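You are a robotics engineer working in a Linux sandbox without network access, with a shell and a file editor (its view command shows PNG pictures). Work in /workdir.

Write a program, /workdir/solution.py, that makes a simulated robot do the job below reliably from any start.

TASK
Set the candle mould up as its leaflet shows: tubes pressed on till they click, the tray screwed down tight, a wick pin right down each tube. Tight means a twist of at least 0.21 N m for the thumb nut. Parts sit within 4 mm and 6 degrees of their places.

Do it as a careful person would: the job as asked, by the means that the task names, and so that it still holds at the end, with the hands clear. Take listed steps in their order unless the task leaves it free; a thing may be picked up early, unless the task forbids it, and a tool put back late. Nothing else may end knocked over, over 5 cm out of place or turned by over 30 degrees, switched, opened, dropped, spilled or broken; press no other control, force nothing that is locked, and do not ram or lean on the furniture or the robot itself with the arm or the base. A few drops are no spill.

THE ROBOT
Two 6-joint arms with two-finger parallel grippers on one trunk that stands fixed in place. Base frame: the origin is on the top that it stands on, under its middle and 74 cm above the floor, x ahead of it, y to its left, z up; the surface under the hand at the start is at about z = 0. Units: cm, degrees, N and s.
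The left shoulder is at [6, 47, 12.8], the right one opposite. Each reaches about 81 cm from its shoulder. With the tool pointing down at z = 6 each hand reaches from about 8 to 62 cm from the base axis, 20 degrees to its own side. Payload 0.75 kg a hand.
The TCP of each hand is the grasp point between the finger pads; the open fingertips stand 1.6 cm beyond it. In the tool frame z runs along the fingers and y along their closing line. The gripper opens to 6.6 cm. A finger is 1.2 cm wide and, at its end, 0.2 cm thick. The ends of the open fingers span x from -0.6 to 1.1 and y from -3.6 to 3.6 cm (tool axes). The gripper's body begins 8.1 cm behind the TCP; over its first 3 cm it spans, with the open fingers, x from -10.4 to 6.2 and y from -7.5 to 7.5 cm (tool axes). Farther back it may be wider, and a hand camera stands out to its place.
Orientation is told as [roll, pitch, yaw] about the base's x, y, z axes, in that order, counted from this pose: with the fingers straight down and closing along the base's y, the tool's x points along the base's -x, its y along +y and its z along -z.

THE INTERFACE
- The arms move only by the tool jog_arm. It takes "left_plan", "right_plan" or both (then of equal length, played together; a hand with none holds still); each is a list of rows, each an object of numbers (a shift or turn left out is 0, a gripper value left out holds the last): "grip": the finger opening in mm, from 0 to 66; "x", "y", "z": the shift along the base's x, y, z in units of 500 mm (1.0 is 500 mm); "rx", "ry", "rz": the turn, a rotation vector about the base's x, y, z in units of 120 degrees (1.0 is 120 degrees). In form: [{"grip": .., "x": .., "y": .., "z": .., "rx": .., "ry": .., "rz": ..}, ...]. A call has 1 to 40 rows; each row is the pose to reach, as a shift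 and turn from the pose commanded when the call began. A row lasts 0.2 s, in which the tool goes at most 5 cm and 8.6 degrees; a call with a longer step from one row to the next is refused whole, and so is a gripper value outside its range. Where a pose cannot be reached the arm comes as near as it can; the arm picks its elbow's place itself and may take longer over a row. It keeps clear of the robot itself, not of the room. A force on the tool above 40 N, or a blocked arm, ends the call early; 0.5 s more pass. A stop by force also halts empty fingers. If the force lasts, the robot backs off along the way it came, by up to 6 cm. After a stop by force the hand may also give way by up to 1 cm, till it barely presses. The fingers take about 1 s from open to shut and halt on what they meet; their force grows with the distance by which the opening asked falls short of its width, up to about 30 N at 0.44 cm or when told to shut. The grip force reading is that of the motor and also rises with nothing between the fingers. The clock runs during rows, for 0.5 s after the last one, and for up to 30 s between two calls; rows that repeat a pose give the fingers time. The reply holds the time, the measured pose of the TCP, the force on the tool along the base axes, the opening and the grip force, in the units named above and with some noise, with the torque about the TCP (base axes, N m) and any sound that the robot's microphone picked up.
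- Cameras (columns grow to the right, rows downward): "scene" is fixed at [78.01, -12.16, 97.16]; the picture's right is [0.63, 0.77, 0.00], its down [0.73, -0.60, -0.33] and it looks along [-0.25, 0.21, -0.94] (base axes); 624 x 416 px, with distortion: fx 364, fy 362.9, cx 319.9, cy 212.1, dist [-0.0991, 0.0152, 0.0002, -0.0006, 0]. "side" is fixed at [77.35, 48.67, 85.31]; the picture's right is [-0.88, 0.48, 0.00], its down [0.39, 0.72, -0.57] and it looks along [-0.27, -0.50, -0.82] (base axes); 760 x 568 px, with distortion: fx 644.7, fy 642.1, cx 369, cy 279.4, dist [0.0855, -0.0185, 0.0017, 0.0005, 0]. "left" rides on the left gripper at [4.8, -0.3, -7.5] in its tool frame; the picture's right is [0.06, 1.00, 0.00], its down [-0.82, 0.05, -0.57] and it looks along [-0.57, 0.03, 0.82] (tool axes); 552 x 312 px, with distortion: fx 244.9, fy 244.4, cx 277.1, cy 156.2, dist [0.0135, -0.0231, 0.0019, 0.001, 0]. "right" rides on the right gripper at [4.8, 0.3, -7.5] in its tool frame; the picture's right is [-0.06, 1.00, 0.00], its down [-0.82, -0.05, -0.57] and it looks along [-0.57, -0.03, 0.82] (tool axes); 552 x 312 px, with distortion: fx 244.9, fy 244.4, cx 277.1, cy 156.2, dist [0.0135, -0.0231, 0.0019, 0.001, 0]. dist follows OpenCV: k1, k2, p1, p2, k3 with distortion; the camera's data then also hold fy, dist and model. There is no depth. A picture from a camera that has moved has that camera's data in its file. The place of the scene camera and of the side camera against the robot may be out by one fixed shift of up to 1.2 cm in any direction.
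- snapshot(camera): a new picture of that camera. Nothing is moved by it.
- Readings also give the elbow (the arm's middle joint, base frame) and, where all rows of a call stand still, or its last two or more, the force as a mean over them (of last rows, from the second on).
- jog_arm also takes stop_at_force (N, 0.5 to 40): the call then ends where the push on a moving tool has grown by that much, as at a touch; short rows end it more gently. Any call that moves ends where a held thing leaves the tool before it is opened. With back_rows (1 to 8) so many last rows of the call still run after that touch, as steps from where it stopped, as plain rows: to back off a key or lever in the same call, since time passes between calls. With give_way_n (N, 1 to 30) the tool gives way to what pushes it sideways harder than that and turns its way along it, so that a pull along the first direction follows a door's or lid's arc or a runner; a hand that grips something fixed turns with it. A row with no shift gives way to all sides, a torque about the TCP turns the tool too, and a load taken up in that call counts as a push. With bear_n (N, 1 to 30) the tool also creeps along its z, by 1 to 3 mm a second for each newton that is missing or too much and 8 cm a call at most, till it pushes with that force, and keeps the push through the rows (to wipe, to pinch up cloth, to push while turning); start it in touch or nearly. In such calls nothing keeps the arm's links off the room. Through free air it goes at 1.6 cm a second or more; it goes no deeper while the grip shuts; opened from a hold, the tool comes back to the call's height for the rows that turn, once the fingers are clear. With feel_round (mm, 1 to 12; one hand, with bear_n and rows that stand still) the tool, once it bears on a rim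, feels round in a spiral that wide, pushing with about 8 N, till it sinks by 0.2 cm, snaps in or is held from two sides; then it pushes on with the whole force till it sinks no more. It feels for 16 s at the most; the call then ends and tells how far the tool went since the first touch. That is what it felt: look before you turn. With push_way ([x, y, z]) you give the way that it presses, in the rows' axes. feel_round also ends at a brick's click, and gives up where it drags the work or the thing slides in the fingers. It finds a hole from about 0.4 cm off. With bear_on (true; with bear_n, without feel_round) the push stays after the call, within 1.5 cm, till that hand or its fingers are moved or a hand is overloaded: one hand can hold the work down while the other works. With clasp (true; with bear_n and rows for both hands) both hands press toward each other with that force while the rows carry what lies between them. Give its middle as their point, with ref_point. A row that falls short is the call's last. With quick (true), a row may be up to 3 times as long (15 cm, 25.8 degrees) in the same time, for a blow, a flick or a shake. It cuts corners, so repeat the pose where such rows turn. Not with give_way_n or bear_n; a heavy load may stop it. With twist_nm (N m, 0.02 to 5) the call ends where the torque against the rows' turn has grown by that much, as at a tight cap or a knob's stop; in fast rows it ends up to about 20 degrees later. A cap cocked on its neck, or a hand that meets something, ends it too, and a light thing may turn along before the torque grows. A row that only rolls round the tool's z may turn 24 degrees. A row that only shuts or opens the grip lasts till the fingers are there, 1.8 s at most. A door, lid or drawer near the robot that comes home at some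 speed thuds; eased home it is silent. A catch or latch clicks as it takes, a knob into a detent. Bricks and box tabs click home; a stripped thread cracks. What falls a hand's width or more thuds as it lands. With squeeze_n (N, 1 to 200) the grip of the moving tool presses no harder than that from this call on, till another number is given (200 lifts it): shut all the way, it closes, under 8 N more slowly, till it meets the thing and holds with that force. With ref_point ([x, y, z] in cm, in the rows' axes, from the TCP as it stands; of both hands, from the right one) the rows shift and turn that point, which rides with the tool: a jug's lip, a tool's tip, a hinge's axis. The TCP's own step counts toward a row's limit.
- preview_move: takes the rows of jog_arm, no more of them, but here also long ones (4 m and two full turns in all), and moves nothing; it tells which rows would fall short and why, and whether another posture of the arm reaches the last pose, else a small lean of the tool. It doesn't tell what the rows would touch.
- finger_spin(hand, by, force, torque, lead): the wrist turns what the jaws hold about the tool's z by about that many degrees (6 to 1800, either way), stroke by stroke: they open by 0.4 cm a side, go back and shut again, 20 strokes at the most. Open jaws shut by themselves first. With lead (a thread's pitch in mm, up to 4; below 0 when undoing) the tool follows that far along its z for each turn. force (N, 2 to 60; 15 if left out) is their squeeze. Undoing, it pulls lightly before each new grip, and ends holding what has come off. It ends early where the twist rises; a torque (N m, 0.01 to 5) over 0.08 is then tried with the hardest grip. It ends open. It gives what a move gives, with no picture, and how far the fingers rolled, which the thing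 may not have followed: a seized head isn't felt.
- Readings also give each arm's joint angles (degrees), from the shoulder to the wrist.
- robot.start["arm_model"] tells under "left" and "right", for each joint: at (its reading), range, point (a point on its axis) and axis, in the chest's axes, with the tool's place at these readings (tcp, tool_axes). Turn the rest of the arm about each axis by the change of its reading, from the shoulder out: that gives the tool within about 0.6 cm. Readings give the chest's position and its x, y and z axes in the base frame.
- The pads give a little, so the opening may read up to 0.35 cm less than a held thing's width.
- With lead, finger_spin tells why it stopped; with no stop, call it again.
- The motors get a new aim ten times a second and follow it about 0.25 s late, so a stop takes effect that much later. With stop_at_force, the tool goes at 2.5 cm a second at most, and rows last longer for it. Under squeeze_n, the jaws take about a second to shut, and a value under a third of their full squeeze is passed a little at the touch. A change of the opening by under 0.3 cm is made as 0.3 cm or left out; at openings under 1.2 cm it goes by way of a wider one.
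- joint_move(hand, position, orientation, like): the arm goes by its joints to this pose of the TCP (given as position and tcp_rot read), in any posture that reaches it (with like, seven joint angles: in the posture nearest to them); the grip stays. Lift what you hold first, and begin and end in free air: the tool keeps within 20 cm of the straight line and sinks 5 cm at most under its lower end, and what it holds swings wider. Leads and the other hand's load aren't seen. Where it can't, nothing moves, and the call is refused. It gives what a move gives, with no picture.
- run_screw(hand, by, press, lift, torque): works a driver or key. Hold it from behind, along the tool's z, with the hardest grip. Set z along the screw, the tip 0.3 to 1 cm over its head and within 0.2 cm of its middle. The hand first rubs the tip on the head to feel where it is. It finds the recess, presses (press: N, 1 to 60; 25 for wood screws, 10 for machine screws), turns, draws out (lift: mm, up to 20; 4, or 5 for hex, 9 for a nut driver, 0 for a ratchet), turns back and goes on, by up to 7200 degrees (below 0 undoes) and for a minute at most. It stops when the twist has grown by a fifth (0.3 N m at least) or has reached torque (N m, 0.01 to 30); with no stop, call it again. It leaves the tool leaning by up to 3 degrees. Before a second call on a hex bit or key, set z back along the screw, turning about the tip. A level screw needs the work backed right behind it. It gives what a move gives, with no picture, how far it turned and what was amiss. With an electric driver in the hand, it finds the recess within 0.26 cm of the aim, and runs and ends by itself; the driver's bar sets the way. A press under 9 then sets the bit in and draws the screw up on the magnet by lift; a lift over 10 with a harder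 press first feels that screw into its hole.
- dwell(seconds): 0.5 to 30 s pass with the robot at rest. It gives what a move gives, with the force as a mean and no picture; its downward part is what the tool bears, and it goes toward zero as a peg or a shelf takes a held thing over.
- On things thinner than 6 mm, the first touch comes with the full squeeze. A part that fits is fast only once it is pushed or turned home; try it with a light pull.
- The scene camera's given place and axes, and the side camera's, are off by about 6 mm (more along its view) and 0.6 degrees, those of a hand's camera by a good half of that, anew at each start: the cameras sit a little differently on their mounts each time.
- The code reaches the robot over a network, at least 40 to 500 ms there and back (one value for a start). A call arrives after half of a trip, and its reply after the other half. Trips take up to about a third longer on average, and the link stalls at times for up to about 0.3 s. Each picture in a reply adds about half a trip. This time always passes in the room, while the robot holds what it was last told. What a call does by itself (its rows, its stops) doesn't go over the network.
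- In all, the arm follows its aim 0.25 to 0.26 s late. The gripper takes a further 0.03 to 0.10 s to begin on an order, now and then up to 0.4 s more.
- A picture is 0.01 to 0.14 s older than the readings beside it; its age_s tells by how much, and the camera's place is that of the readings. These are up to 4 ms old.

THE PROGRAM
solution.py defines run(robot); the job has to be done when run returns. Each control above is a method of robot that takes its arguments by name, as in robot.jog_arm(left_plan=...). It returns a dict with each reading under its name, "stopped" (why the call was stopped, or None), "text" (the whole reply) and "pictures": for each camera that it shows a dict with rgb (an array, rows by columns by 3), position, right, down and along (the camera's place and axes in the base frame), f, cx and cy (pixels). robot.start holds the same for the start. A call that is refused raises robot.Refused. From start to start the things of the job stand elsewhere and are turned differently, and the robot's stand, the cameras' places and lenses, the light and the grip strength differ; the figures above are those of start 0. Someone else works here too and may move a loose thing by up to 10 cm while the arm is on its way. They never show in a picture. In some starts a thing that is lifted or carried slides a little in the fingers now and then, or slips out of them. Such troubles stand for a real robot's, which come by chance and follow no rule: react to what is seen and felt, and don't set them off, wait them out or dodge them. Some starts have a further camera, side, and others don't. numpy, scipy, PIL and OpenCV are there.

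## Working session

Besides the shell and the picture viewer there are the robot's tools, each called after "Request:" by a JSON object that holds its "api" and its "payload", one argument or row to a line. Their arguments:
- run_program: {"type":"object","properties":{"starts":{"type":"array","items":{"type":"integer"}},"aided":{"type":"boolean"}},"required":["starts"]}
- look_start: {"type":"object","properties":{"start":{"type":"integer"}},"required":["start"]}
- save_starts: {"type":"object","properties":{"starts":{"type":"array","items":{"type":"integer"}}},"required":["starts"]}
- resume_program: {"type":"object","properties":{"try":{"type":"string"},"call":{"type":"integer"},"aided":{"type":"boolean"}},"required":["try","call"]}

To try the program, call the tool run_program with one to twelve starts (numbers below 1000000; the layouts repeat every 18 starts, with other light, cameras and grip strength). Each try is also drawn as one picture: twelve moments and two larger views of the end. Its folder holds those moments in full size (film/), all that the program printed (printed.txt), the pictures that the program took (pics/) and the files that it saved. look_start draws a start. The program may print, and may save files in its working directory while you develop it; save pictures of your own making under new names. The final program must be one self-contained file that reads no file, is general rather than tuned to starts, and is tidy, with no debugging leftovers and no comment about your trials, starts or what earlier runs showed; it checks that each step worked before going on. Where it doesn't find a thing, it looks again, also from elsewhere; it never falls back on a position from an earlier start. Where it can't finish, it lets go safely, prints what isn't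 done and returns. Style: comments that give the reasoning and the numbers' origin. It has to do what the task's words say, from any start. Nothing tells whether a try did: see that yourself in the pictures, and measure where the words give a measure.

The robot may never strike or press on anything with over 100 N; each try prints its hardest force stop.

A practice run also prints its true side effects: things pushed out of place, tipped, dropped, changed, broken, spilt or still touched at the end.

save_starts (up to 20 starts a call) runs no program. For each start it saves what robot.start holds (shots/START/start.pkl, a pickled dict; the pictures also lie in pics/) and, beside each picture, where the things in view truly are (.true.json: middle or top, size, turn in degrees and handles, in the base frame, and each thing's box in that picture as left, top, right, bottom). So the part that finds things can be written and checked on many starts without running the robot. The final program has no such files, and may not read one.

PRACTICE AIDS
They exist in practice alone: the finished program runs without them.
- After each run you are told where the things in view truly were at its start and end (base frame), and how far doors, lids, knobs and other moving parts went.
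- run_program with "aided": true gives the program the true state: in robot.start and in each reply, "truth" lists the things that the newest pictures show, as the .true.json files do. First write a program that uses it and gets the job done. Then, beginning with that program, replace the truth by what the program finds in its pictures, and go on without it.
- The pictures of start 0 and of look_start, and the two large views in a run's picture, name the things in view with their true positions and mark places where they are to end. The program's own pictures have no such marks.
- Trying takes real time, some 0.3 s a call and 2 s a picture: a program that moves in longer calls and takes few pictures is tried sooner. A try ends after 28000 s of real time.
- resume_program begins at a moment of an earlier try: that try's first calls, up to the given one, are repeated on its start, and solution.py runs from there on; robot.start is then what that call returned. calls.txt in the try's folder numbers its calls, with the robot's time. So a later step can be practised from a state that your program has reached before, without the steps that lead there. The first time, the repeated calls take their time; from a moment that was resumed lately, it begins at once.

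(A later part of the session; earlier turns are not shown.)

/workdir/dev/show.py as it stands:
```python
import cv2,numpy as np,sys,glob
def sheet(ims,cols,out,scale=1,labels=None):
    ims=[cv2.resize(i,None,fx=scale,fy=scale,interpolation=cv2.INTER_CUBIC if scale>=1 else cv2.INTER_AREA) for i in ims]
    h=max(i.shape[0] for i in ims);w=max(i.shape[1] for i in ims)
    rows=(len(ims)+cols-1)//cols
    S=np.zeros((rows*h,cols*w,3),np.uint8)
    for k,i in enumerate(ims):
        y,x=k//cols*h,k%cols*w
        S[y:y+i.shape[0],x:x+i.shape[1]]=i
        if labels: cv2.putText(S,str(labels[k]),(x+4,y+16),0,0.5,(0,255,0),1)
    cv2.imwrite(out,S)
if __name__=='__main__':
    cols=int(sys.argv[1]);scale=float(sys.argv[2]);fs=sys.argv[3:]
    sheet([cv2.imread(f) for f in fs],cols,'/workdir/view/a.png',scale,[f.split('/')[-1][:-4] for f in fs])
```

Request:
{"api": "run_program", "payload": {
  "starts": [0,3,6]
}}

```text
start 0: the program ran to its end; ended at 616 s after 304 calls; force stops 0; side effects: none; picture: runs/037_start0/film.png
truly, at the start (base frame, cm): candle mould foot middle [41.3, 5.1, 6.6], turned 88.0 degrees; pouring tray middle [55.4, 4.7, 0.8], turned 81.0 degrees; wick pin middle [41.2, 27.4, 6.9], turned 76.0 degrees; wick pin middle [42.3, 31.7, 6.9], turned 76.0 degrees; wick pin middle [43.3, 35.9, 6.9], turned 76.0 degrees; wick pin middle [44.4, 40.2, 6.9], turned 76.0 degrees; slim mould tube middle [52.3, -23.0, 2.3], turned 12.0 degrees; stout mould tube middle [54.3, -16.7, 5.7], turned 99.0 degrees; stout mould tube middle [48.0, -30.6, 3.0], turned 87.0 degrees; slim mould tube middle [42.7, -12.9, 1.4], turned 99.0 degrees; thumb nut middle [46.9, 23.8, 1.7], turned -101.0 degrees; thumb nut middle [48.9, 36.8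, 1.7], turned -84.0 degrees; candle mould leaflet middle [19.3, 10.2, 13.3], turned 90.0 degrees; tube board middle [50.5, -21.9, 1.3], turned 99.0 degrees; wick pin board middle [47.2, 32.6, 2.7], turned 76.0 degrees
truly, at the end (base frame, cm): 
Trouble: the tube slipped out of the fingers
Trouble: no tube came into a hand
Trouble: no tube came into a hand
Trouble: no tube came into a hand
Trouble: no tube came into a hand
Trouble: no tube came into a hand
Trouble: no tube came into a hand
LEFT ['not all tubes are on', "the tray isn't on", 'not both nuts are on', 'not all wick pins are in'] time 616 real 811

start 3: the program ran to its end; ended at 1887 s after 982 calls; force stops 0; side effects: none; picture: runs/037_start3/film.png
truly, at the start (base frame, cm): candle mould foot middle [35.0, 4.8, 6.6], turned 95.0 degrees; pouring tray middle [49.6, 5.8, 0.8], turned 79.0 degrees; wick pin middle [36.5, 26.1, 6.9], turned 87.0 degrees; wick pin middle [36.7, 30.5, 6.9], turned 87.0 degrees; wick pin middle [36.9, 34.9, 6.9], turned 87.0 degrees; wick pin middle [37.2, 39.3, 6.9], turned 87.0 degrees; slim mould tube middle [44.8, -29.7, 2.3], turned 26.0 degrees; stout mould tube middle [46.7, -17.2, 5.7], turned 86.0 degrees; stout mould tube middle [33.7, -28.5, 2.9], turned 19.0 degrees; slim mould tube middle [37.3, -19.5, 2.3], turned -118.0 degrees; thumb nut middle [44.0, 31.6, 1.7], turned 0.0 degrees; thumb nut middle [48.1, 24.3, 1.7], turned 134.0 degrees; candle mould leaflet middle [17.0, 4.9, 13.3], turned 87.0 degrees; tube board middle [41.9, -21.3, 1.3], turned 86.0 degrees; wick pin board middle [41.4, 32.4, 2.7], turned 87.0 degrees
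truly, at the end (base frame, cm): candle mould foot middle [35.0, 4.8, 6.6], turned 95.0 degrees; pouring tray middle [34.8, 4.7, 11.9], turned 95.0 degrees; wick pin middle [34.2, 12.4, 7.7], turned -26.0 degrees; wick pin middle [34.6, 7.5, 7.7], turned 156.0 degrees; wick pin middle [35.7, -3.1, 7.7], turned 5.0 degrees; wick pin middle [35.1, 1.9, 7.7], turned -10.0 degrees; slim mould tube middle [34.2, 12.5, 6.4], turned -130.0 degrees; stout mould tube middle [34.7, 7.6, 6.4], turned 94.0 degrees; stout mould tube middle [35.2, 2.0, 6.4], turned -68.0 degrees; slim mould tube middle [35.7, -3.0, 6.4], turned -70.0 degrees; thumb nut middle [36.2, -8.2, 12.2], turned 92.0 degrees; thumb nut middle [33.7, 17.7, 12.2], turned -124.0 degrees; wick pin board middle [41.3, 32.4, 2.7], turned 87.0 degrees
LEFT [] time 1887 real 2898

start 6: the program ran to its end; ended at 1934 s after 910 calls; force stops 0; side effects: none; picture: runs/037_start6/film.png
truly, at the start (base frame, cm): candle mould foot middle [44.8, 6.0, 6.6], turned 83.0 degrees; pouring tray middle [56.2, 2.7, 0.8], turned 95.0 degrees; wick pin middle [48.8, 27.1, 6.9], turned 87.0 degrees; wick pin middle [49.0, 31.5, 6.9], turned 87.0 degrees; wick pin middle [49.2, 35.9, 6.9], turned 87.0 degrees; wick pin middle [49.4, 40.3, 6.9], turned 87.0 degrees; slim mould tube middle [64.2, -41.9, 1.4], turned 93.0 degrees; stout mould tube middle [71.4, -15.7, 2.1], turned -180.0 degrees; stout mould tube middle [49.1, -29.1, 5.7], turned 95.0 degrees; slim mould tube middle [54.2, -21.5, 2.3], turned -135.0 degrees; thumb nut middle [57.9, 42.9, 1.3], turned -26.0 degrees; thumb nut middle [44.2, 27.5, 1.0], turned 37.0 degrees; candle mould leaflet middle [24.2, 4.9, 13.3], turned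 94.0 degrees; wick pin board middle [53.7, 33.4, 2.7], turned 87.0 degrees; tube board middle [53.2, -24.2, 1.3], turned 95.0 degrees
truly, at the end (base frame, cm): candle mould foot middle [44.8, 6.1, 6.6], turned 83.0 degrees; pouring tray middle [44.7, 6.1, 11.9], turned 83.0 degrees; wick pin middle [48.8, 27.1, 6.9], turned 87.0 degrees; wick pin middle [49.0, 31.5, 6.9], turned 87.0 degrees; wick pin middle [49.2, 35.9, 6.9], turned 87.0 degrees; wick pin middle [49.4, 40.3, 6.9], turned 87.0 degrees; slim mould tube middle [43.8, -1.7, 6.4], turned -87.0 degrees; stout mould tube middle [44.4, 3.3, 6.4], turned -9.0 degrees; stout mould tube middle [45.1, 8.8, 6.4], turned 123.0 degrees; slim mould tube middle [45.7, 13.8, 6.4], turned -97.0 degrees; thumb nut middle [43.2, -6.8, 12.2], turned 99.0 degrees; thumb nut middle [46.4, 19.0, 12.2], turned -60.0 degrees; wick pin board middle [53.7, 33.4, 2.7], turned 87.0 degrees
Trouble: out of the right arm's reach
Trouble: out of the right arm's reach
Trouble: out of the right arm's reach
Trouble: out of the right arm's reach
Trouble: out of the right arm's reach
Trouble: out of the right arm's reach
LEFT ["a nut isn't tight", 'not all wick pins are in'] time 1934 real 2893
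```

```bash
cd /workdir; egrep "STEP|PRINT| F |SITS|heard|EXC" runs/037_start3/notes.txt | cut -c1-170 | grep -v "twist -\?0.0[0-4]" | head -70
```

```text
   0 STEP the parts aren't found
  21 STEP not all tubes are on
  54     push 4 F [ 3.7  6.6 11.3] d [ 0.02  0.   -0.03] q-q* [-0.02 -0.03  0.14  0.07 -0.19 -0.04] extra [ 0. -0.  0.  0. -0.  0.]
  55     push 7 F [ 4.2  7.9 13.1] d [ 0.03  0.03 -0.04] q-q* [-0.01 -0.12  0.34  0.09 -0.49 -0.08] extra [ 0.01  0.02 -0.06 -0.04  0.09  0.01]
  56     push 10 F [ -3.7 -11.2   9. ] d [-0.01 -0.14 -0.04] q-q* [-0.04 -0.01 -0.15 -0.11  0.56 -0.11] extra [ 0.02  0.1  -0.26 -0.09  0.37  0.06]
  57     push 13 F [ -7.1 -13.3  10.6] d [ 0.   -0.15 -0.06] q-q* [-0.02  0.04 -0.26 -0.3   0.68  0.1 ] extra [ 0.05  0.1  -0.17 -0.02  0.02  0.13]
  58     push 16 F [ 7.9 15.  20.4] d [-0.   -0.18 -0.39] q-q* [ 0.   -0.05  0.59 -0.24 -0.27  0.09] extra [ 0.06  0.08 -0.01  0.16 -0.4   0.06]
  59     push 19 F [ -7.2 -11.6  17.5] d [-0.04 -0.15 -0.42] q-q* [ 0.02 -0.16  0.22 -0.22  0.21 -0.11] extra [ 0.06  0.19 -0.13  0.36 -0.55 -0.09]
  60     push 0 F [ -9.1 -17.8  -2.5] d [-0.02 -0.01 -0.27] q-q* [ 0.03 -0.11 -0.09 -0.11  0.18 -0.02] extra [ 0.  0. -0.  0. -0. -0.]
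  64 SITS True
  64 STEP a tube hasn't clicked
  74     push 4 F [-2.1  2.   7.1] d [ 0.    0.01 -0.02] q-q* [-0.    0.01  0.   -0.05 -0.    0.03] extra [-0.  0. -0. -0.  0. -0.]
  75     push 7 F [ 5.9 -2.8 13.9] d [ 0.    0.01 -0.04] q-q* [ 0.   -0.03  0.02 -0.1  -0.05  0.06] extra [ 0.    0.01  0.    0.03 -0.01 -0.03]
  76     push 10 F [ 1.4 -0.6 16.5] d [-0.04  0.01 -0.05] q-q* [ 0.05 -0.08  0.07 -0.15 -0.07  0.07] extra [-0.    0.03 -0.    0.08  0.02 -0.08]
  77     push 13 F [ 0.6 -1.2 19.6] d [-0.05  0.02 -0.05] q-q* [ 0.05 -0.11  0.09 -0.21 -0.06  0.05] extra [-0.03  0.09 -0.05  0.17  0.06 -0.13]
  78   < jog_arm {} heard: snap
  78     push 16 F [-1.9 -0.2 23.9] d [ 0.01  0.08 -0.14] q-q* [ 0.   -0.08  0.06 -0.43 -0.13  0.04] extra [-0.06  0.16 -0.1   0.29  0.09 -0.17]
  79     push 0 F [-10.2   5.8  -1.6] d [ 0.04  0.05 -0.1 ] q-q* [ 0.   -0.14 -0.08 -0.35 -0.07  0.15] extra [-0.  0. -0.  0.  0. -0.]
  80 STEP not all tubes are on
 110     push 4 F [ -8.1 -15.3   2.5] d [ 0.01 -0.04 -0.01] q-q* [-0.04  0.12 -0.25  0.    0.35 -0.11] extra [0. 0. 0. 0. 0. 0.]
 111     push 7 F [ 7.7 13.6 16. ] d [ 0.07  0.07 -0.07] q-q* [-0.06  0.06  0.07  0.17 -0.35 -0.12] extra [ 0.02 -0.07  0.16 -0.   -0.22  0.06]
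 112     push 10 F [-2.2 -4.1 11. ] d [ 0.03 -0.07 -0.08] q-q* [-0.01 -0.04  0.06 -0.16  0.05  0.05] extra [ 0.06 -0.09  0.15 -0.09 -0.06  0.13]
 113     push 13 F [-4.7 -7.5 11.8] d [ 0.02 -0.12 -0.09] q-q* [-0.01 -0.03 -0.01 -0.26  0.28 -0.11] extra [ 0.06 -0.06  0.13  0.01 -0.1   0.09]
 114     push 16 F [-4.2 -7.6 13.9] d [ 0.04 -0.13 -0.09] q-q* [ 0.   -0.04 -0.04 -0.34  0.29  0.02] extra [ 0.07 -0.04  0.14  0.17 -0.28  0.15]
 115   < jog_arm {} heard: snap
 115     push 19 F [-4.5 -7.5 11.8] d [ 0.13  0.01 -0.21] q-q* [-0.02  0.14 -0.02 -0.24 -0.24  0.31] extra [ 0.06 -0.02  0.17  0.37 -0.45  0.14]
 116     push 0 F [-1.1 -0.6 -1.4] d [ 0.13  0.02 -0.21] q-q* [-0.03  0.1  -0.17 -0.2  -0.06  0.23] extra [ 0. -0.  0.  0. -0. -0.]
 120 SITS True
 120 STEP not all tubes are on
 157     push 4 F [ 3.7  3.5 10.2] d [ 0.   -0.01 -0.01] q-q* [ 0.02  0.01 -0.02 -0.09  0.03 -0.07] extra [-0.  0. -0.  0.  0.  0.]
 158     push 7 F [ 5.2  5.2 12.9] d [ 0.01 -0.02 -0.02] q-q* [-0.03 -0.02  0.05  0.02 -0.01 -0.07] extra [-0.01  0.    0.02  0.06 -0.03  0.04]
 159     push 10 F [-2.8 -2.4 12.7] d [ 0.02 -0.02 -0.02] q-q* [ 0.01 -0.02 -0.   -0.1   0.01 -0.06] extra [ 0.01  0.01 -0.01  0.04 -0.03  0.07]
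 160     push 13 F [-2.6 -0.3 14.7] d [-0.01 -0.03 -0.03] q-q* [ 0.06 -0.01 -0.06 -0.26  0.08  0.01] extra [ 0.01  0.02 -0.    0.1  -0.04  0.11]
 161   < jog_arm {} heard: snap
 161     push 16 F [ 4.2  7.1 20.7] d [ 0.04  0.02 -0.15] q-q* [ 0.18  0.05 -0.07 -0.56 -0.2   0.14] extra [-0.03  0.03  0.04  0.26 -0.09  0.1 ]
 162     push 0 F [-1.9 -1.6 -1. ] d [ 0.05  0.04 -0.16] q-q* [ 0.09  0.06 -0.19 -0.3  -0.04  0.24] extra [-0.  0.  0.  0. -0. -0.]
 166 SITS True
 166 STEP not all tubes are on
 198     push 4 F [ 0.6  0.2 10.5] d [ 0.03 -0.03 -0.01] q-q* [-0.03  0.02 -0.03 -0.07  0.03 -0.08] extra [ 0.  0.  0.  0. -0. -0.]
 199     push 7 F [-1.8 -1.3 10.6] d [ 0.04 -0.02 -0.01] q-q* [-0.05 -0.    0.01  0.02 -0.03 -0.07] extra [ 0.02 -0.01  0.02  0.05 -0.03  0.04]
 200     push 10 F [ 4.8  4.9 17.1] d [ 0.04 -0.02 -0.02] q-q* [-0.03 -0.01  0.04 -0.04 -0.08 -0.09] extra [ 0.05 -0.    0.02  0.04 -0.01  0.08]
 201   < jog_arm {} heard: snap
 201     push 13 F [ 3.4  4.8 14.6] d [-0.04 -0.05 -0.11] q-q* [ 0.05  0.01  0.08 -0.21 -0.01 -0.09] extra [0.06 0.01 0.   0.07 0.03 0.13]
 202     push 0 F [1.1 1.8 0.1] d [-0.02 -0.04 -0.11] q-q* [ 0.01 -0.06  0.08 -0.09  0.01 -0.13] extra [ 0.  0. -0.  0. -0.  0.]
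 206 SITS True
 206 STEP the tray isn't on
 259 SITS True
 259 STEP not both nuts are on
 310 SITS True
 310 STEP a nut isn't tight
 361 F twist 0.06 turns 0.78 [0.06] 
 369 F twist 0.05 turns 1.17 [0.05] 
 385 F twist 0.07 turns 1.94 [0.07] 
 401 F twist 0.05 turns 2.72 [0.05] 
 409 F twist 0.06 turns 3.11 [0.06] 
 416 F twist 0.07 turns 3.50 [0.07] 
 424 F twist 0.06 turns 3.89 [0.06] 
 432 F twist 0.06 turns 4.28 [0.06] 
 440 F twist 0.06 turns 4.67 [0.06] 
 468 F twist 0.12 turns 5.44 [ 0.03 -0.03  0.04 -0.09 -0.03  0.12 -0.03  0.1   0.   -0.04  0.06  0.07  0.03  0.06] 
 483 F twist 0.36 turns 5.83 [ 0.03  0.04  0.07 -0.06  0.05  0.07  0.05  0.17  0.17  0.36] 
 490 F nut [ 0.03 -0.03 -0.23]
 490 STEP not both nuts are on
 525 SITS True
 525 STEP a nut isn't tight
 560 F twist 0.06 turns 0.00 [0.06] [ 0.02  0.02  0.02  0.03 -0.01  0.04  0.02  0.03  0.08  0.01  0.06  0.05  0.02  0.02]
 576 F twist 0.06 turns 0.78 [0.06] 
 593 F twist 0.05 turns 1.56 [0.05] 
 601 F twist 0.07 turns 1.94 [0.07] 
 610 F twist 0.07 turns 2.33 [0.07] 
```

```bash
cd /workdir; egrep "STEP|PRINT| F |SITS|heard|EXC" runs/037_start6/notes.txt | cut -c1-170 | grep -v "twist -\?0.0[0-4]" | tail -32; grep -n "slipped" runs/037_start0/notes.txt
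```

```text
 440 F twist 0.07 turns 3.89 [0.07] 
 484 F twist 0.11 turns 5.44 [ 0.06  0.09  0.01  0.03  0.04  0.    0.    0.08 -0.02  0.09  0.11  0.05  0.08  0.04] 
 500 F twist 0.31 turns 5.83 [ 0.01 -0.02  0.02  0.03  0.04 -0.02  0.01  0.1  -0.02  0.11  0.31] 
 507 F nut [-0.02  0.03 -0.08]
 507 STEP not both nuts are on
 565 SITS True
 565 STEP a nut isn't tight
 607 F twist -0.11 turns 0.39 [-0.11] 
 635 F twist 0.06 turns 1.94 [0.06] 
 642 F twist 0.06 turns 2.33 [0.06] 
 712 F twist 0.17 turns 5.44 [ 0.02  0.03  0.02  0.02  0.02  0.01 -0.07 -0.01  0.03  0.17  0.04  0.01  0.1   0.01] 
 723 F twist 0.33 turns 5.83 [0.07 0.09 0.17 0.16 0.29 0.27 0.33] 
 724 PRINT Trouble: out of the right arm's reach
 724 STEP a nut isn't tight
 755 F twist 0.13 turns 0.00 [0.13] [ 0.13  0.09  0.01  0.07  0.03  0.03  0.03  0.04 -0.02  0.07  0.11  0.11  0.1   0.09]
 762 F twist 0.44 turns 0.39 [0.23 0.08 0.44] 
 763 PRINT Trouble: out of the right arm's reach
 763 STEP a nut isn't tight
 797 F twist 0.30 turns 0.00 [0.3] [0.06 0.08 0.03 0.04 0.04 0.05 0.02 0.02 0.02 0.06 0.1  0.13 0.1  0.12]
 802 F twist 0.49 turns 0.39 [0.49] 
 803 PRINT Trouble: out of the right arm's reach
 803 STEP a nut isn't tight
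 835 F twist 0.26 turns 0.00 [0.26] [ 0.08  0.1   0.02  0.01  0.02  0.06  0.01 -0.04  0.08  0.06  0.11  0.09  0.1   0.12]
 840 F twist 0.47 turns 0.39 [0.47] 
 841 PRINT Trouble: out of the right arm's reach
 841 STEP a nut isn't tight
 873 F twist 0.36 turns 0.00 [0.36] [0.04 0.05 0.06 0.06 0.01 0.01 0.01 0.06 0.04 0.08 0.08 0.09 0.1  0.11]
 874 PRINT Trouble: out of the right arm's reach
 874 STEP a nut isn't tight
 907 F twist 0.33 turns 0.00 [0.33] [0.09 0.03 0.04 0.05 0.06 0.04 0.03 0.01 0.06 0.06 0.06 0.11 0.11 0.16]
 908 PRINT Trouble: out of the right arm's reach
 910 PRINT LEFT ["a nut isn't tight", 'not all wick pins are in'] time 1934 real 2893
111:  92 PRINT Trouble: the tube slipped out of the fingers
```

```bash
cd /workdir; sed -n 88,150p runs/037_start0/notes.txt | cut -c1-200 | sed 's/\[slim,stout,slim,stout,slim,stout\]//'; ls runs/037_start0/o | tr '\n' ' ' | cut -c300-1100
```

```text
  76   look left foot 0.86 tray 0.79 tubeB 0.82 pinB 0.55 slim 0.57
  77   look right foot 0.79 tray 0.90 pinB 0.72 slim 0.44
  77 REL slim [0.21 0.21 0.08] tilt [0.75 1.33]
  77 SITS True
  77 CHECKPOINT c0077 time 132 real 210
  77 STEP not all tubes are on
  77 > hunt  [ 50.5 -22.   -0. ] 
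  78   look scene foot 0.77 tray 0.83 tubeB 0.88 pinB 0.85
  79   look side foot 0.81 tray 0.88 tubeB 0.92 pinB 0.84
  81   travel right [  39.1   12.4   76.6  -26.    66.8 -134.2] -> None (5.3s)
  82   look right foot 0.90 tray 0.89 tubeB 0.72
  82   find [stout,slim,stout,slim,stout] [ 33.  69. -40.  -4.] -> ['[ 47.98 -30.82   2.88]/92', '[ 42.61 -13.33   1.25]/89', '[ 54.24 -17.     5.7 ]/179', None, None] ['stout 0.48', 'stout 0.47', 'st
  82   choose  [@[-7.9  0.   6.4],@[-2.8  0.   6.4],@[2.8 0.  6.4]] -> Plan(1.5 right stout take 1.1 [ 53.72 -17.02   8.44]/35 give 0.0 [40.89  7.48  9.15]/35) goal @
  82 > take Plan(1.5 right stout take 1.1 [ 53.72 -17.02   8.44]/35 give 0.0 [40.89  7.48  9.15]/35) goal @[2.8 0.  6.4]
  83   travel right [  43.7   18.7   87.8  -30.1   50.8 -121.6] -> None (7.2s)
  84   look right foot 0.77 tray 0.90 tubeB 0.91
  84   inspect right stout -> stout (1.0s)
  86   look right foot 0.59 tray 0.84 tubeB 0.94 stout 0.78
  86   settle right [ 51.82 -16.98  11.39]/35 0.30 -> 0.26 (0.0s)
  88   settle right [ 53.35 -16.97   9.17]/35 0.15 -> 0.03 (1.1s)
  90   settle right [ 53.8  -16.96   8.51]/35 0.15 -> 0.15 (1.0s)
  91   grip right 0 -> open 6.61 3.95 (2.4s)
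  92   < jog_arm {} stopped in row 11 (right hand): the held thing left the tool; the commanded pose is now the measured one
  92 PRINT Trouble: the tube slipped out of the fingers
  92 > recover
  92 > let_go right
  93   grip right 5.10 -> open 6.61 5.08 (1.2s)
  94 CHECKPOINT c0094 time 168 real 252
  94 STEP not all tubes are on
  94 > hunt  [ 50.6 -22.   -0. ] 
  95   look scene foot 0.83 tray 0.82 tubeB 0.79 pinB 0.86
  96   look side foot 0.82 tray 0.87 tubeB 0.86 pinB 0.84
  98   travel right [  39.    12.4   77.3  -26.2   66.1 -133.9] -> None (2.3s)
  99   look right foot 0.93 tray 0.89 tubeB 0.80
  99   find [stout,slim,stout,slim,stout] [ 33.  69. -40.  -4.] -> ['[ 48.03 -30.82   2.87]/92', '[ 42.68 -13.29   1.28]/90', '[ 61.14 -18.34   2.6 ]/97', None, None] ['stout 0.47', 'stout 0.47', 'sto
  99   choose  [@[-7.9  0.   6.4],@[-2.8  0.   6.4],@[2.8 0.  6.4]] -> Plan(1.5 right stout take 1.1 [ 58.53 -17.82   3.45]/48 give 0.0 [40.92  7.51  9.15]/35) goal @
  99 > take Plan(1.5 right stout take 1.1 [ 58.53 -17.82   3.45]/48 give 0.0 [40.92  7.51  9.15]/35) goal @[2.8 0.  6.4]
 101   travel right [ 46.2  30.2  88.5 -58.1  47.7  93.3] -> None (13.9s)
 102   look right tubeB 0.80
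 102   inspect right stout -> stout (1.2s)
 104   look right tubeB 0.69 stout 0.88
 105   settle right [ 55.91 -17.27   5.87]/48 0.30 -> 0.07 (1.4s)
 107   settle right [ 57.89 -17.66   4.08]/48 0.15 -> 0.09 (1.3s)
 109   settle right [ 58.48 -17.77   3.54]/48 0.15 -> 0.06 (1.6s)
 110   grip right 0 -> open 6.61 3.95 (2.9s)
 112   look right tubeB 1.00 stout 0.91
 112    LOAD stout slid 1 moved [-0.04 -0.01  0.03] [-0.35  2.36 -0.24] open 3.92 t 203
 112 > bring right [41.34  7.86  6.41]/180
 114   travel right [  60.7   42.4   49.3  -10.5   57.6 -159.1] -> None (15.1s)
 114 > watch right .. [[40.97  7.5   9.18]/32,[38.28  4.91 15.1 ]/32] right
 116   travel left [ 11.4  49.6  66.5  74.8  84.1 138.8] -> None (15.9s)
 117   look left foot 0.71 tray 0.51 tubeB 0.54
 118   look left foot 0.73 tray 0.50 tubeB 0.50 stout 0.72
 119   look right foot 0.74 tray 0.82 pinB 0.88 stout 0.46
 119    LOAD stout slid 1 moved [ 0.16 -0.04  0.4 ] [0.55 1.79 0.16] open 3.92 t 223
 119   settle right [40.72  7.24 10.8 ]/30 0.10 [41.3  7.9  3. ] [1,1,0.30,4,4,0.30] -> 1.01 (0.0s)
 123   settle right [40.72  7.24 10.8 ]/30 0.07 [41.3  7.9  3. ] [1,1,0.30,4,4,0.30] -> 0.06 (6.6s)
 124   look left foot 0.68 tray 0.56 tubeB 0.46 stout 0.56
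 125   look right foot 0.68 tray 0.87 pinB 1.00 stout 0.59
 125    LOAD stout slid 0.1 moved [-0.3  -0.01  0.02] [-0.04  0.15 -0.1 ] open 3.92 t 230
 125   settle right [40.9   7.39 10.97]/30 0.10 [41.3  7.9  3. ] [1,1,0.30,4,4,0.30] -> 0.27 (0.0s)
 130   settle right [40.9   7.39 10.97]/30 0.07 [41.3  7.9  3. ] [1,1,0.30,4,4,0.30] -> 0.16 (11.9s)
 131   look left foot 0.68 tray 0.54 tubeB 0.43 stout 0.74
ht.jpg 0053_left.jpg 0054_right.jpg 0058_left.jpg 0059_right.jpg 0060_left.jpg 0061_right.jpg 0063_left.jpg 0064_right.jpg 0065_left.jpg 0066_right.jpg 0076_left.jpg 0077_right.jpg 0078_scene.jpg 0079_side.jpg 0082_right.jpg 0084_right.jpg 0086_right.jpg 0095_scene.jpg 0096_side.jpg 0099_right.jpg 0102_right.jpg 0104_right.jpg 0112_right.jpg 0117_left.jpg 0118_left.jpg 0119_right.jpg 0124_left.jpg 0125_right.jpg 0131_left.jpg 0132_right.jpg 0135_left.jpg 0136_right.jpg 0141_left.jpg 0142_right.jpg 0144_left.jpg 0145_right.jpg 0155_left.jpg 0156_right.jpg 0157_scene.jpg 0158_side.jpg 0160_right.jpg 0165_right.jpg 0167_right.jpg 0169_right.jpg 0171_right.jpg 0173_right.jpg 0175_right.jpg 0177_right.jpg 0179_right.jpg 0180_scene.jpg 0181_side.jpg 0184_right.jpg 0189_right.jpg 0191_right.jpg 01
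```

```bash
cd /workdir; awk '$1>=156 && $1<=200' runs/037_start0/notes.txt | cut -c1-215 | sed 's/\[slim,stout,slim,stout,slim,stout\]//' | grep -v travel;  python3 dev/show.py 2 0.55 runs/037_start0/o/0160_right.jpg runs/037_start0/o/0165_right.jpg runs/037_start0/o/0167_right.jpg runs/037_start0/o/0169_right.jpg
```

```text
 156   look right foot 0.95 tray 0.82 stout 0.85
 156 REL stout [ 0.01 -0.08  0.01] tilt [-0.38 -0.01]
 156 SITS True
 156 CHECKPOINT c0156 time 264 real 405
 156 STEP not all tubes are on
 156 > hunt  [ 50.6 -22.1  -0. ] 
 157   look scene foot 0.82 tray 0.84 tubeB 0.87 pinB 0.81
 158   look side foot 0.81 tray 0.88 tubeB 0.93 pinB 0.65
 160   look right foot 0.95 tray 0.82 tubeB 0.87
 160   find [stout,slim,slim,stout] [ 33.  69. -40.  -4.] -> ['[ 48.09 -30.84   2.88]/92', '[ 42.71 -13.28   1.33]/90', None, None] ['stout 0.47', 'slim 0.46', 'stout 0.46', 'slim 0.45', 'slim 0.38'] (5.2s)
 160   choose  [@[-7.9  0.   6.4],@[-2.8  0.   6.4]] -> Plan(6.2 right stout take 5.2 [ 45.36 -30.93   3.42]/59 give 0.7 [40.66  1.94  9.17]/35) goal @[-2.8  0.   6.4] (1.0s)
 160 > take Plan(6.2 right stout take 5.2 [ 45.36 -30.93   3.42]/59 give 0.7 [40.66  1.94  9.17]/35) goal @[-2.8  0.   6.4]
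 165   look right tubeB 0.75
 165   inspect right stout -> stout (1.1s)
 165   choose  [@[-7.9  0.   6.4],@[-2.8  0.   6.4]] -> Plan(5.9 right stout take 4.8 [ 45.31 -30.94   3.5 ]/60 give 0.7 [40.68  1.93  9.17]/35) goal @[-2.8  0.   6.4] (1.2s)
 165 > take Plan(5.9 right stout take 4.8 [ 45.31 -30.94   3.5 ]/60 give 0.7 [40.68  1.93  9.17]/35) goal @[-2.8  0.   6.4]
 167   look right tubeB 0.70
 167   inspect right stout -> stout (0.8s)
 167   choose  [@[-7.9  0.   6.4],@[-2.8  0.   6.4]] -> Plan(6.0 right stout take 4.9 [ 45.33 -30.95   3.48]/60 give 0.7 [40.68  1.93  9.17]/35) goal @[-2.8  0.   6.4] (1.2s)
 167 > take Plan(6.0 right stout take 4.9 [ 45.33 -30.95   3.48]/60 give 0.7 [40.68  1.93  9.17]/35) goal @[-2.8  0.   6.4]
 169   look right tubeB 0.73
 169   inspect right stout -> stout (0.9s)
 169   choose  [@[-7.9  0.   6.4],@[-2.8  0.   6.4]] -> Plan(6.0 right stout take 5.0 [ 45.29 -30.95   3.47]/60 give 0.7 [40.68  1.93  9.17]/35) goal @[-2.8  0.   6.4] (1.1s)
 169 > take Plan(6.0 right stout take 5.0 [ 45.29 -30.95   3.47]/60 give 0.7 [40.68  1.93  9.17]/35) goal @[-2.8  0.   6.4]
 171   look right tubeB 0.70
 171   inspect right stout -> stout (0.8s)
 171   choose  [@[-7.9  0.   6.4],@[-2.8  0.   6.4]] -> Plan(6.0 right stout take 5.0 [ 45.3  -30.96   3.47]/60 give 0.7 [40.67  1.93  9.17]/35) goal @[-2.8  0.   6.4] (1.1s)
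 171 > take Plan(6.0 right stout take 5.0 [ 45.3  -30.96   3.47]/60 give 0.7 [40.67  1.93  9.17]/35) goal @[-2.8  0.   6.4]
 173   look right tubeB 0.79
 173   inspect right stout -> stout (0.8s)
 173   choose  [@[-7.9  0.   6.4],@[-2.8  0.   6.4]] -> Plan(6.0 right stout take 5.0 [ 45.31 -30.94   3.47]/60 give 0.7 [40.67  1.92  9.17]/35) goal @[-2.8  0.   6.4] (1.1s)
 173 > take Plan(6.0 right stout take 5.0 [ 45.31 -30.94   3.47]/60 give 0.7 [40.67  1.92  9.17]/35) goal @[-2.8  0.   6.4]
 175   look right tubeB 0.74
 175   inspect right stout -> stout (0.8s)
 175   choose  [@[-7.9  0.   6.4],@[-2.8  0.   6.4]] -> Plan(6.0 right stout take 5.0 [ 45.28 -30.94   3.46]/60 give 0.7 [40.67  1.92  9.16]/35) goal @[-2.8  0.   6.4] (1.0s)
 175 > take Plan(6.0 right stout take 5.0 [ 45.28 -30.94   3.46]/60 give 0.7 [40.67  1.92  9.16]/35) goal @[-2.8  0.   6.4]
 177   look right tubeB 0.72
 177   inspect right stout -> stout (1.0s)
 177   choose  [@[-7.9  0.   6.4],@[-2.8  0.   6.4]] -> Plan(6.1 right stout take 5.0 [ 45.29 -30.95   3.45]/60 give 0.7 [40.67  1.92  9.16]/35) goal @[-2.8  0.   6.4] (1.0s)
 177 > take Plan(6.1 right stout take 5.0 [ 45.29 -30.95   3.45]/60 give 0.7 [40.67  1.92  9.16]/35) goal @[-2.8  0.   6.4]
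 179   look right tubeB 0.71
 179   inspect right stout -> stout (0.8s)
 179 PRINT Trouble: no tube came into a hand
 179 > recover
 179 CHECKPOINT c0179 time 318 real 467
 179 STEP not all tubes are on
 179 > hunt  [ 50.6 -22.1  -0. ] 
 180   look scene foot 0.82 tray 0.81 tubeB 0.87 pinB 0.80
 181   look side foot 0.84 tray 0.89 tubeB 0.94 pinB 0.69
 184   look right foot 0.83 tray 0.83 tubeB 0.84
 184   find [stout,slim,slim,stout] [ 33.  69. -40.  -4.] -> ['[ 48.15 -30.78   3.1 ]/89', '[ 42.74 -13.37   1.39]/89', None, None] ['slim 0.45', 'slim 0.44', 'stout 0.42', 'slim 0.39', 'slim 0.39'] (4.7s)
 184   choose  [@[-7.9  0.   6.4],@[-2.8  0.   6.4]] -> Plan(5.3 right stout take 4.3 [ 45.41 -30.91   3.6 ]/59 give 0.7 [40.68  1.93  9.17]/35) goal @[-2.8  0.   6.4] (1.0s)
 184 > take Plan(5.3 right stout take 4.3 [ 45.41 -30.91   3.6 ]/59 give 0.7 [40.68  1.93  9.17]/35) goal @[-2.8  0.   6.4]
 189   look right tubeB 0.71
 189   inspect right stout -> stout (0.8s)
 189   choose  [@[-7.9  0.   6.4],@[-2.8  0.   6.4]] -> Plan(6.1 right stout take 5.0 [ 45.28 -30.95   3.45]/60 give 0.7 [40.69  1.93  9.17]/35) goal @[-2.8  0.   6.4] (1.2s)
 189 > take Plan(6.1 right stout take 5.0 [ 45.28 -30.95   3.45]/60 give 0.7 [40.69  1.93  9.17]/35) goal @[-2.8  0.   6.4]
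 191   look right tubeB 0.70
 191   inspect right stout -> stout (1.1s)
 191   choose  [@[-7.9  0.   6.4],@[-2.8  0.   6.4]] -> Plan(6.1 right stout take 5.1 [ 45.27 -30.94   3.43]/60 give 0.7 [40.69  1.93  9.17]/35) goal @[-2.8  0.   6.4] (1.2s)
 191 > take Plan(6.1 right stout take 5.1 [ 45.27 -30.94   3.43]/60 give 0.7 [40.69  1.93  9.17]/35) goal @[-2.8  0.   6.4]
 193   look right tubeB 0.74
 193   inspect right stout -> stout (1.0s)
 193   choose  [@[-7.9  0.   6.4],@[-2.8  0.   6.4]] -> Plan(6.1 right stout take 5.1 [ 45.27 -30.95   3.43]/60 give 0.7 [40.69  1.93  9.16]/35) goal @[-2.8  0.   6.4] (1.2s)
 193 > take Plan(6.1 right stout take 5.1 [ 45.27 -30.95   3.43]/60 give 0.7 [40.69  1.93  9.16]/35) goal @[-2.8  0.   6.4]
 195   look right tubeB 0.74
 195   inspect right stout -> stout (0.9s)
 195   choose  [@[-7.9  0.   6.4],@[-2.8  0.   6.4]] -> Plan(6.2 right stout take 5.2 [ 45.27 -30.94   3.42]/60 give 0.7 [40.69  1.93  9.16]/35) goal @[-2.8  0.   6.4] (1.1s)
 195 > take Plan(6.2 right stout take 5.2 [ 45.27 -30.94   3.42]/60 give 0.7 [40.69  1.93  9.16]/35) goal @[-2.8  0.   6.4]
 197   look right tubeB 0.73
 197   inspect right stout -> stout (0.9s)
 197   choose  [@[-7.9  0.   6.4],@[-2.8  0.   6.4]] -> Plan(6.2 right stout take 5.2 [ 45.27 -30.97   3.42]/60 give 0.7 [40.69  1.93  9.16]/35) goal @[-2.8  0.   6.4] (1.2s)
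 197 > take Plan(6.2 right stout take 5.2 [ 45.27 -30.97   3.42]/60 give 0.7 [40.69  1.93  9.16]/35) goal @[-2.8  0.   6.4]
 199   look right tubeB 0.75
 199   inspect right stout -> stout (0.9s)
 199   choose  [@[-7.9  0.   6.4],@[-2.8  0.   6.4]] -> Plan(6.2 right stout take 5.2 [ 45.27 -30.95   3.42]/60 give 0.7 [40.69  1.93  9.16]/35) goal @[-2.8  0.   6.4] (1.1s)
 199 > take Plan(6.2 right stout take 5.2 [ 45.27 -30.95   3.42]/60 give 0.7 [40.69  1.93  9.16]/35) goal @[-2.8  0.   6.4]
```

View /workdir/view/a.png

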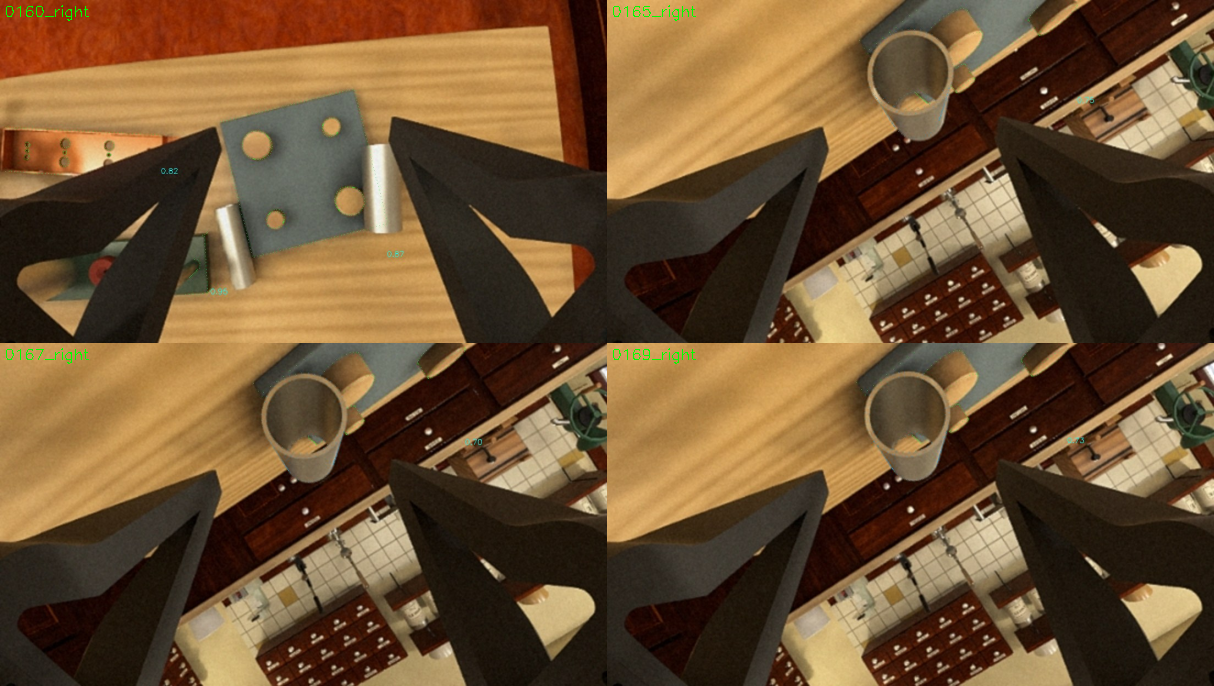

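```bash
cd /workdir/dev; ls ../runs/037_start0/*.ck ../runs/037_start0/*.pk | tr '\n' ' '; sed -n '175,200p' ../runs/037_start0/calls.txt | cut -c1-80; ls ../runs/037_start0/pics | grep png | tr '\n' ' ' | cut -c600-1100; egrep "STEP|line_up|TIPS|REL|CHECK|LOAD" ../runs/037_start3/notes.txt | awk '$1>700' | cut -c1-130 | grep -v LOAD
```

```text
../runs/037_start0/c0000.ck ../runs/037_start0/c0022.ck ../runs/037_start0/c0077.ck ../runs/037_start0/c0094.ck ../runs/037_start0/c0156.ck ../runs/037_start0/c0179.ck ../runs/037_start0/c0203.ck ../runs/037_start0/c0227.ck ../runs/037_start0/c0251.ck ../runs/037_start0/c0275.ck ../runs/037_start0/find0026.pk ../runs/037_start0/find0082.pk ../runs/037_start0/find0099.pk ../runs/037_start0/find0160.pk ../runs/037_start0/find0184.pk ../runs/037_start0/find0208.pk ../runs/037_start0/find0232.pk ../runs/037_start0/find0256.pk ../runs/037_start0/find0280.pk 175 312.3 s snapshot
176 315.0 s jog_arm
177 315.1 s snapshot
178 317.9 s jog_arm
179 318.0 s snapshot
180 318.4 s snapshot
181 318.8 s snapshot
182 323.0 s jog_arm
183 325.6 s jog_arm
184 325.7 s snapshot
185 336.8 s jog_arm
186 345.7 s jog_arm
187 349.3 s jog_arm
188 353.6 s jog_arm
189 353.7 s snapshot
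190 356.6 s jog_arm
191 356.7 s snapshot
192 359.6 s jog_arm
193 359.7 s snapshot
194 362.6 s jog_arm
195 362.7 s snapshot
196 365.6 s jog_arm
197 365.7 s snapshot
198 368.6 s jog_arm
199 368.7 s snapshot
200 371.6 s jog_arm
9_right.png 123_right.png 125_right.png 134_right.png 141_left.png 142_left.png 143_right.png 148_left.png 149_right.png 156_left.png 157_right.png 160_left.png 161_right.png 167_left.png 168_right.png 170_left.png 171_right.png 182_left.png 183_right.png 184_scene.png 185_side.png 187_right.png 194_right.png 196_right.png 198_right.png 200_right.png 202_right.png 204_right.png 207_right.png 209_right.png 210_scene.png 211_side.png 214_right.png 220_right.png 223_right.png 225_right.png 227_right
 704 CHECKPOINT c0704 time 1496 real 2352
 704 STEP not all wick pins are in
 736   line_up left [right,left] @[-7.9  0.  -9.4] 9.80  -> 0.04 (13.2s)
 736    TIPS [-0.06 -0.03  9.96] tilt [ 0.03 -0.26]
 752   line_up left [right,left] @[-7.9  0.  -9.4] 9.80  -> 0.05 (18.2s)
 752    TIPS [-0.05 -0.02  9.87] tilt [-0.51 -0.15]
 755    TIPS [0.04 0.06 8.41] tilt [-1.88 -1.01]
 766 REL pin [-0.01 -0.09 -0.01] tilt [-0.28  0.  ]
 766 CHECKPOINT c0766 time 1596 real 2497
 766 STEP not all wick pins are in
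 796   line_up left [right,left] @[-2.8  0.  -9.4] 9.80  -> 0.07 (13.5s)
 796    TIPS [-0.05 -0.06  9.7 ] tilt [-0.11 -0.47]
 812   line_up left [right,left] @[-2.8  0.  -9.4] 9.80  -> 0.07 (15.3s)
 812    TIPS [-0.08 -0.07  9.75] tilt [0.47 0.66]
 815    TIPS [-0.13 -0.11  8.68] tilt [-0.51  0.19]
 826 REL pin [-0.2  -0.23  0.12] tilt [0.48 0.98]
 826 CHECKPOINT c0826 time 1683 real 2632
 826 STEP not all wick pins are in
 858   line_up left [right,left] @[ 2.8  0.  -9.4] 9.80  -> 0.10 (19.4s)
 858    TIPS [-0.07 -0.06  9.89] tilt [ 0.33 -0.48]
 882   line_up left [right,left] @[ 2.8  0.  -9.4] 9.80  -> 0.04 (27.5s)
 882    TIPS [-0.04 -0.07  9.78] tilt [-1.54 -0.85]
 885    TIPS [-0.03  0.01  8.6 ] tilt [-2.82 -1.77]
 896 REL pin [-0.01 -0.07 -0.04] tilt [-0.16  0.14]
 896 CHECKPOINT c0896 time 1768 real 2749
 896 STEP not all wick pins are in
 949   line_up left [right,left] @[ 7.9  0.  -9.4] 9.80  -> 0.04 (41.7s)
 949    TIPS [-0.07 -0.05  9.82] tilt [ 0.28 -0.41]
 963   line_up left [right,left] @[ 7.9  0.  -9.4] 9.80  -> 0.05 (12.8s)
 963    TIPS [-0.05 -0.08  9.72] tilt [ 1.32 -0.91]
 966    TIPS [-0.   -0.05  8.46] tilt [-0.47 -1.92]
 979 REL pin [-0.08 -0.13  0.07] tilt [-0.39  0.26]
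```

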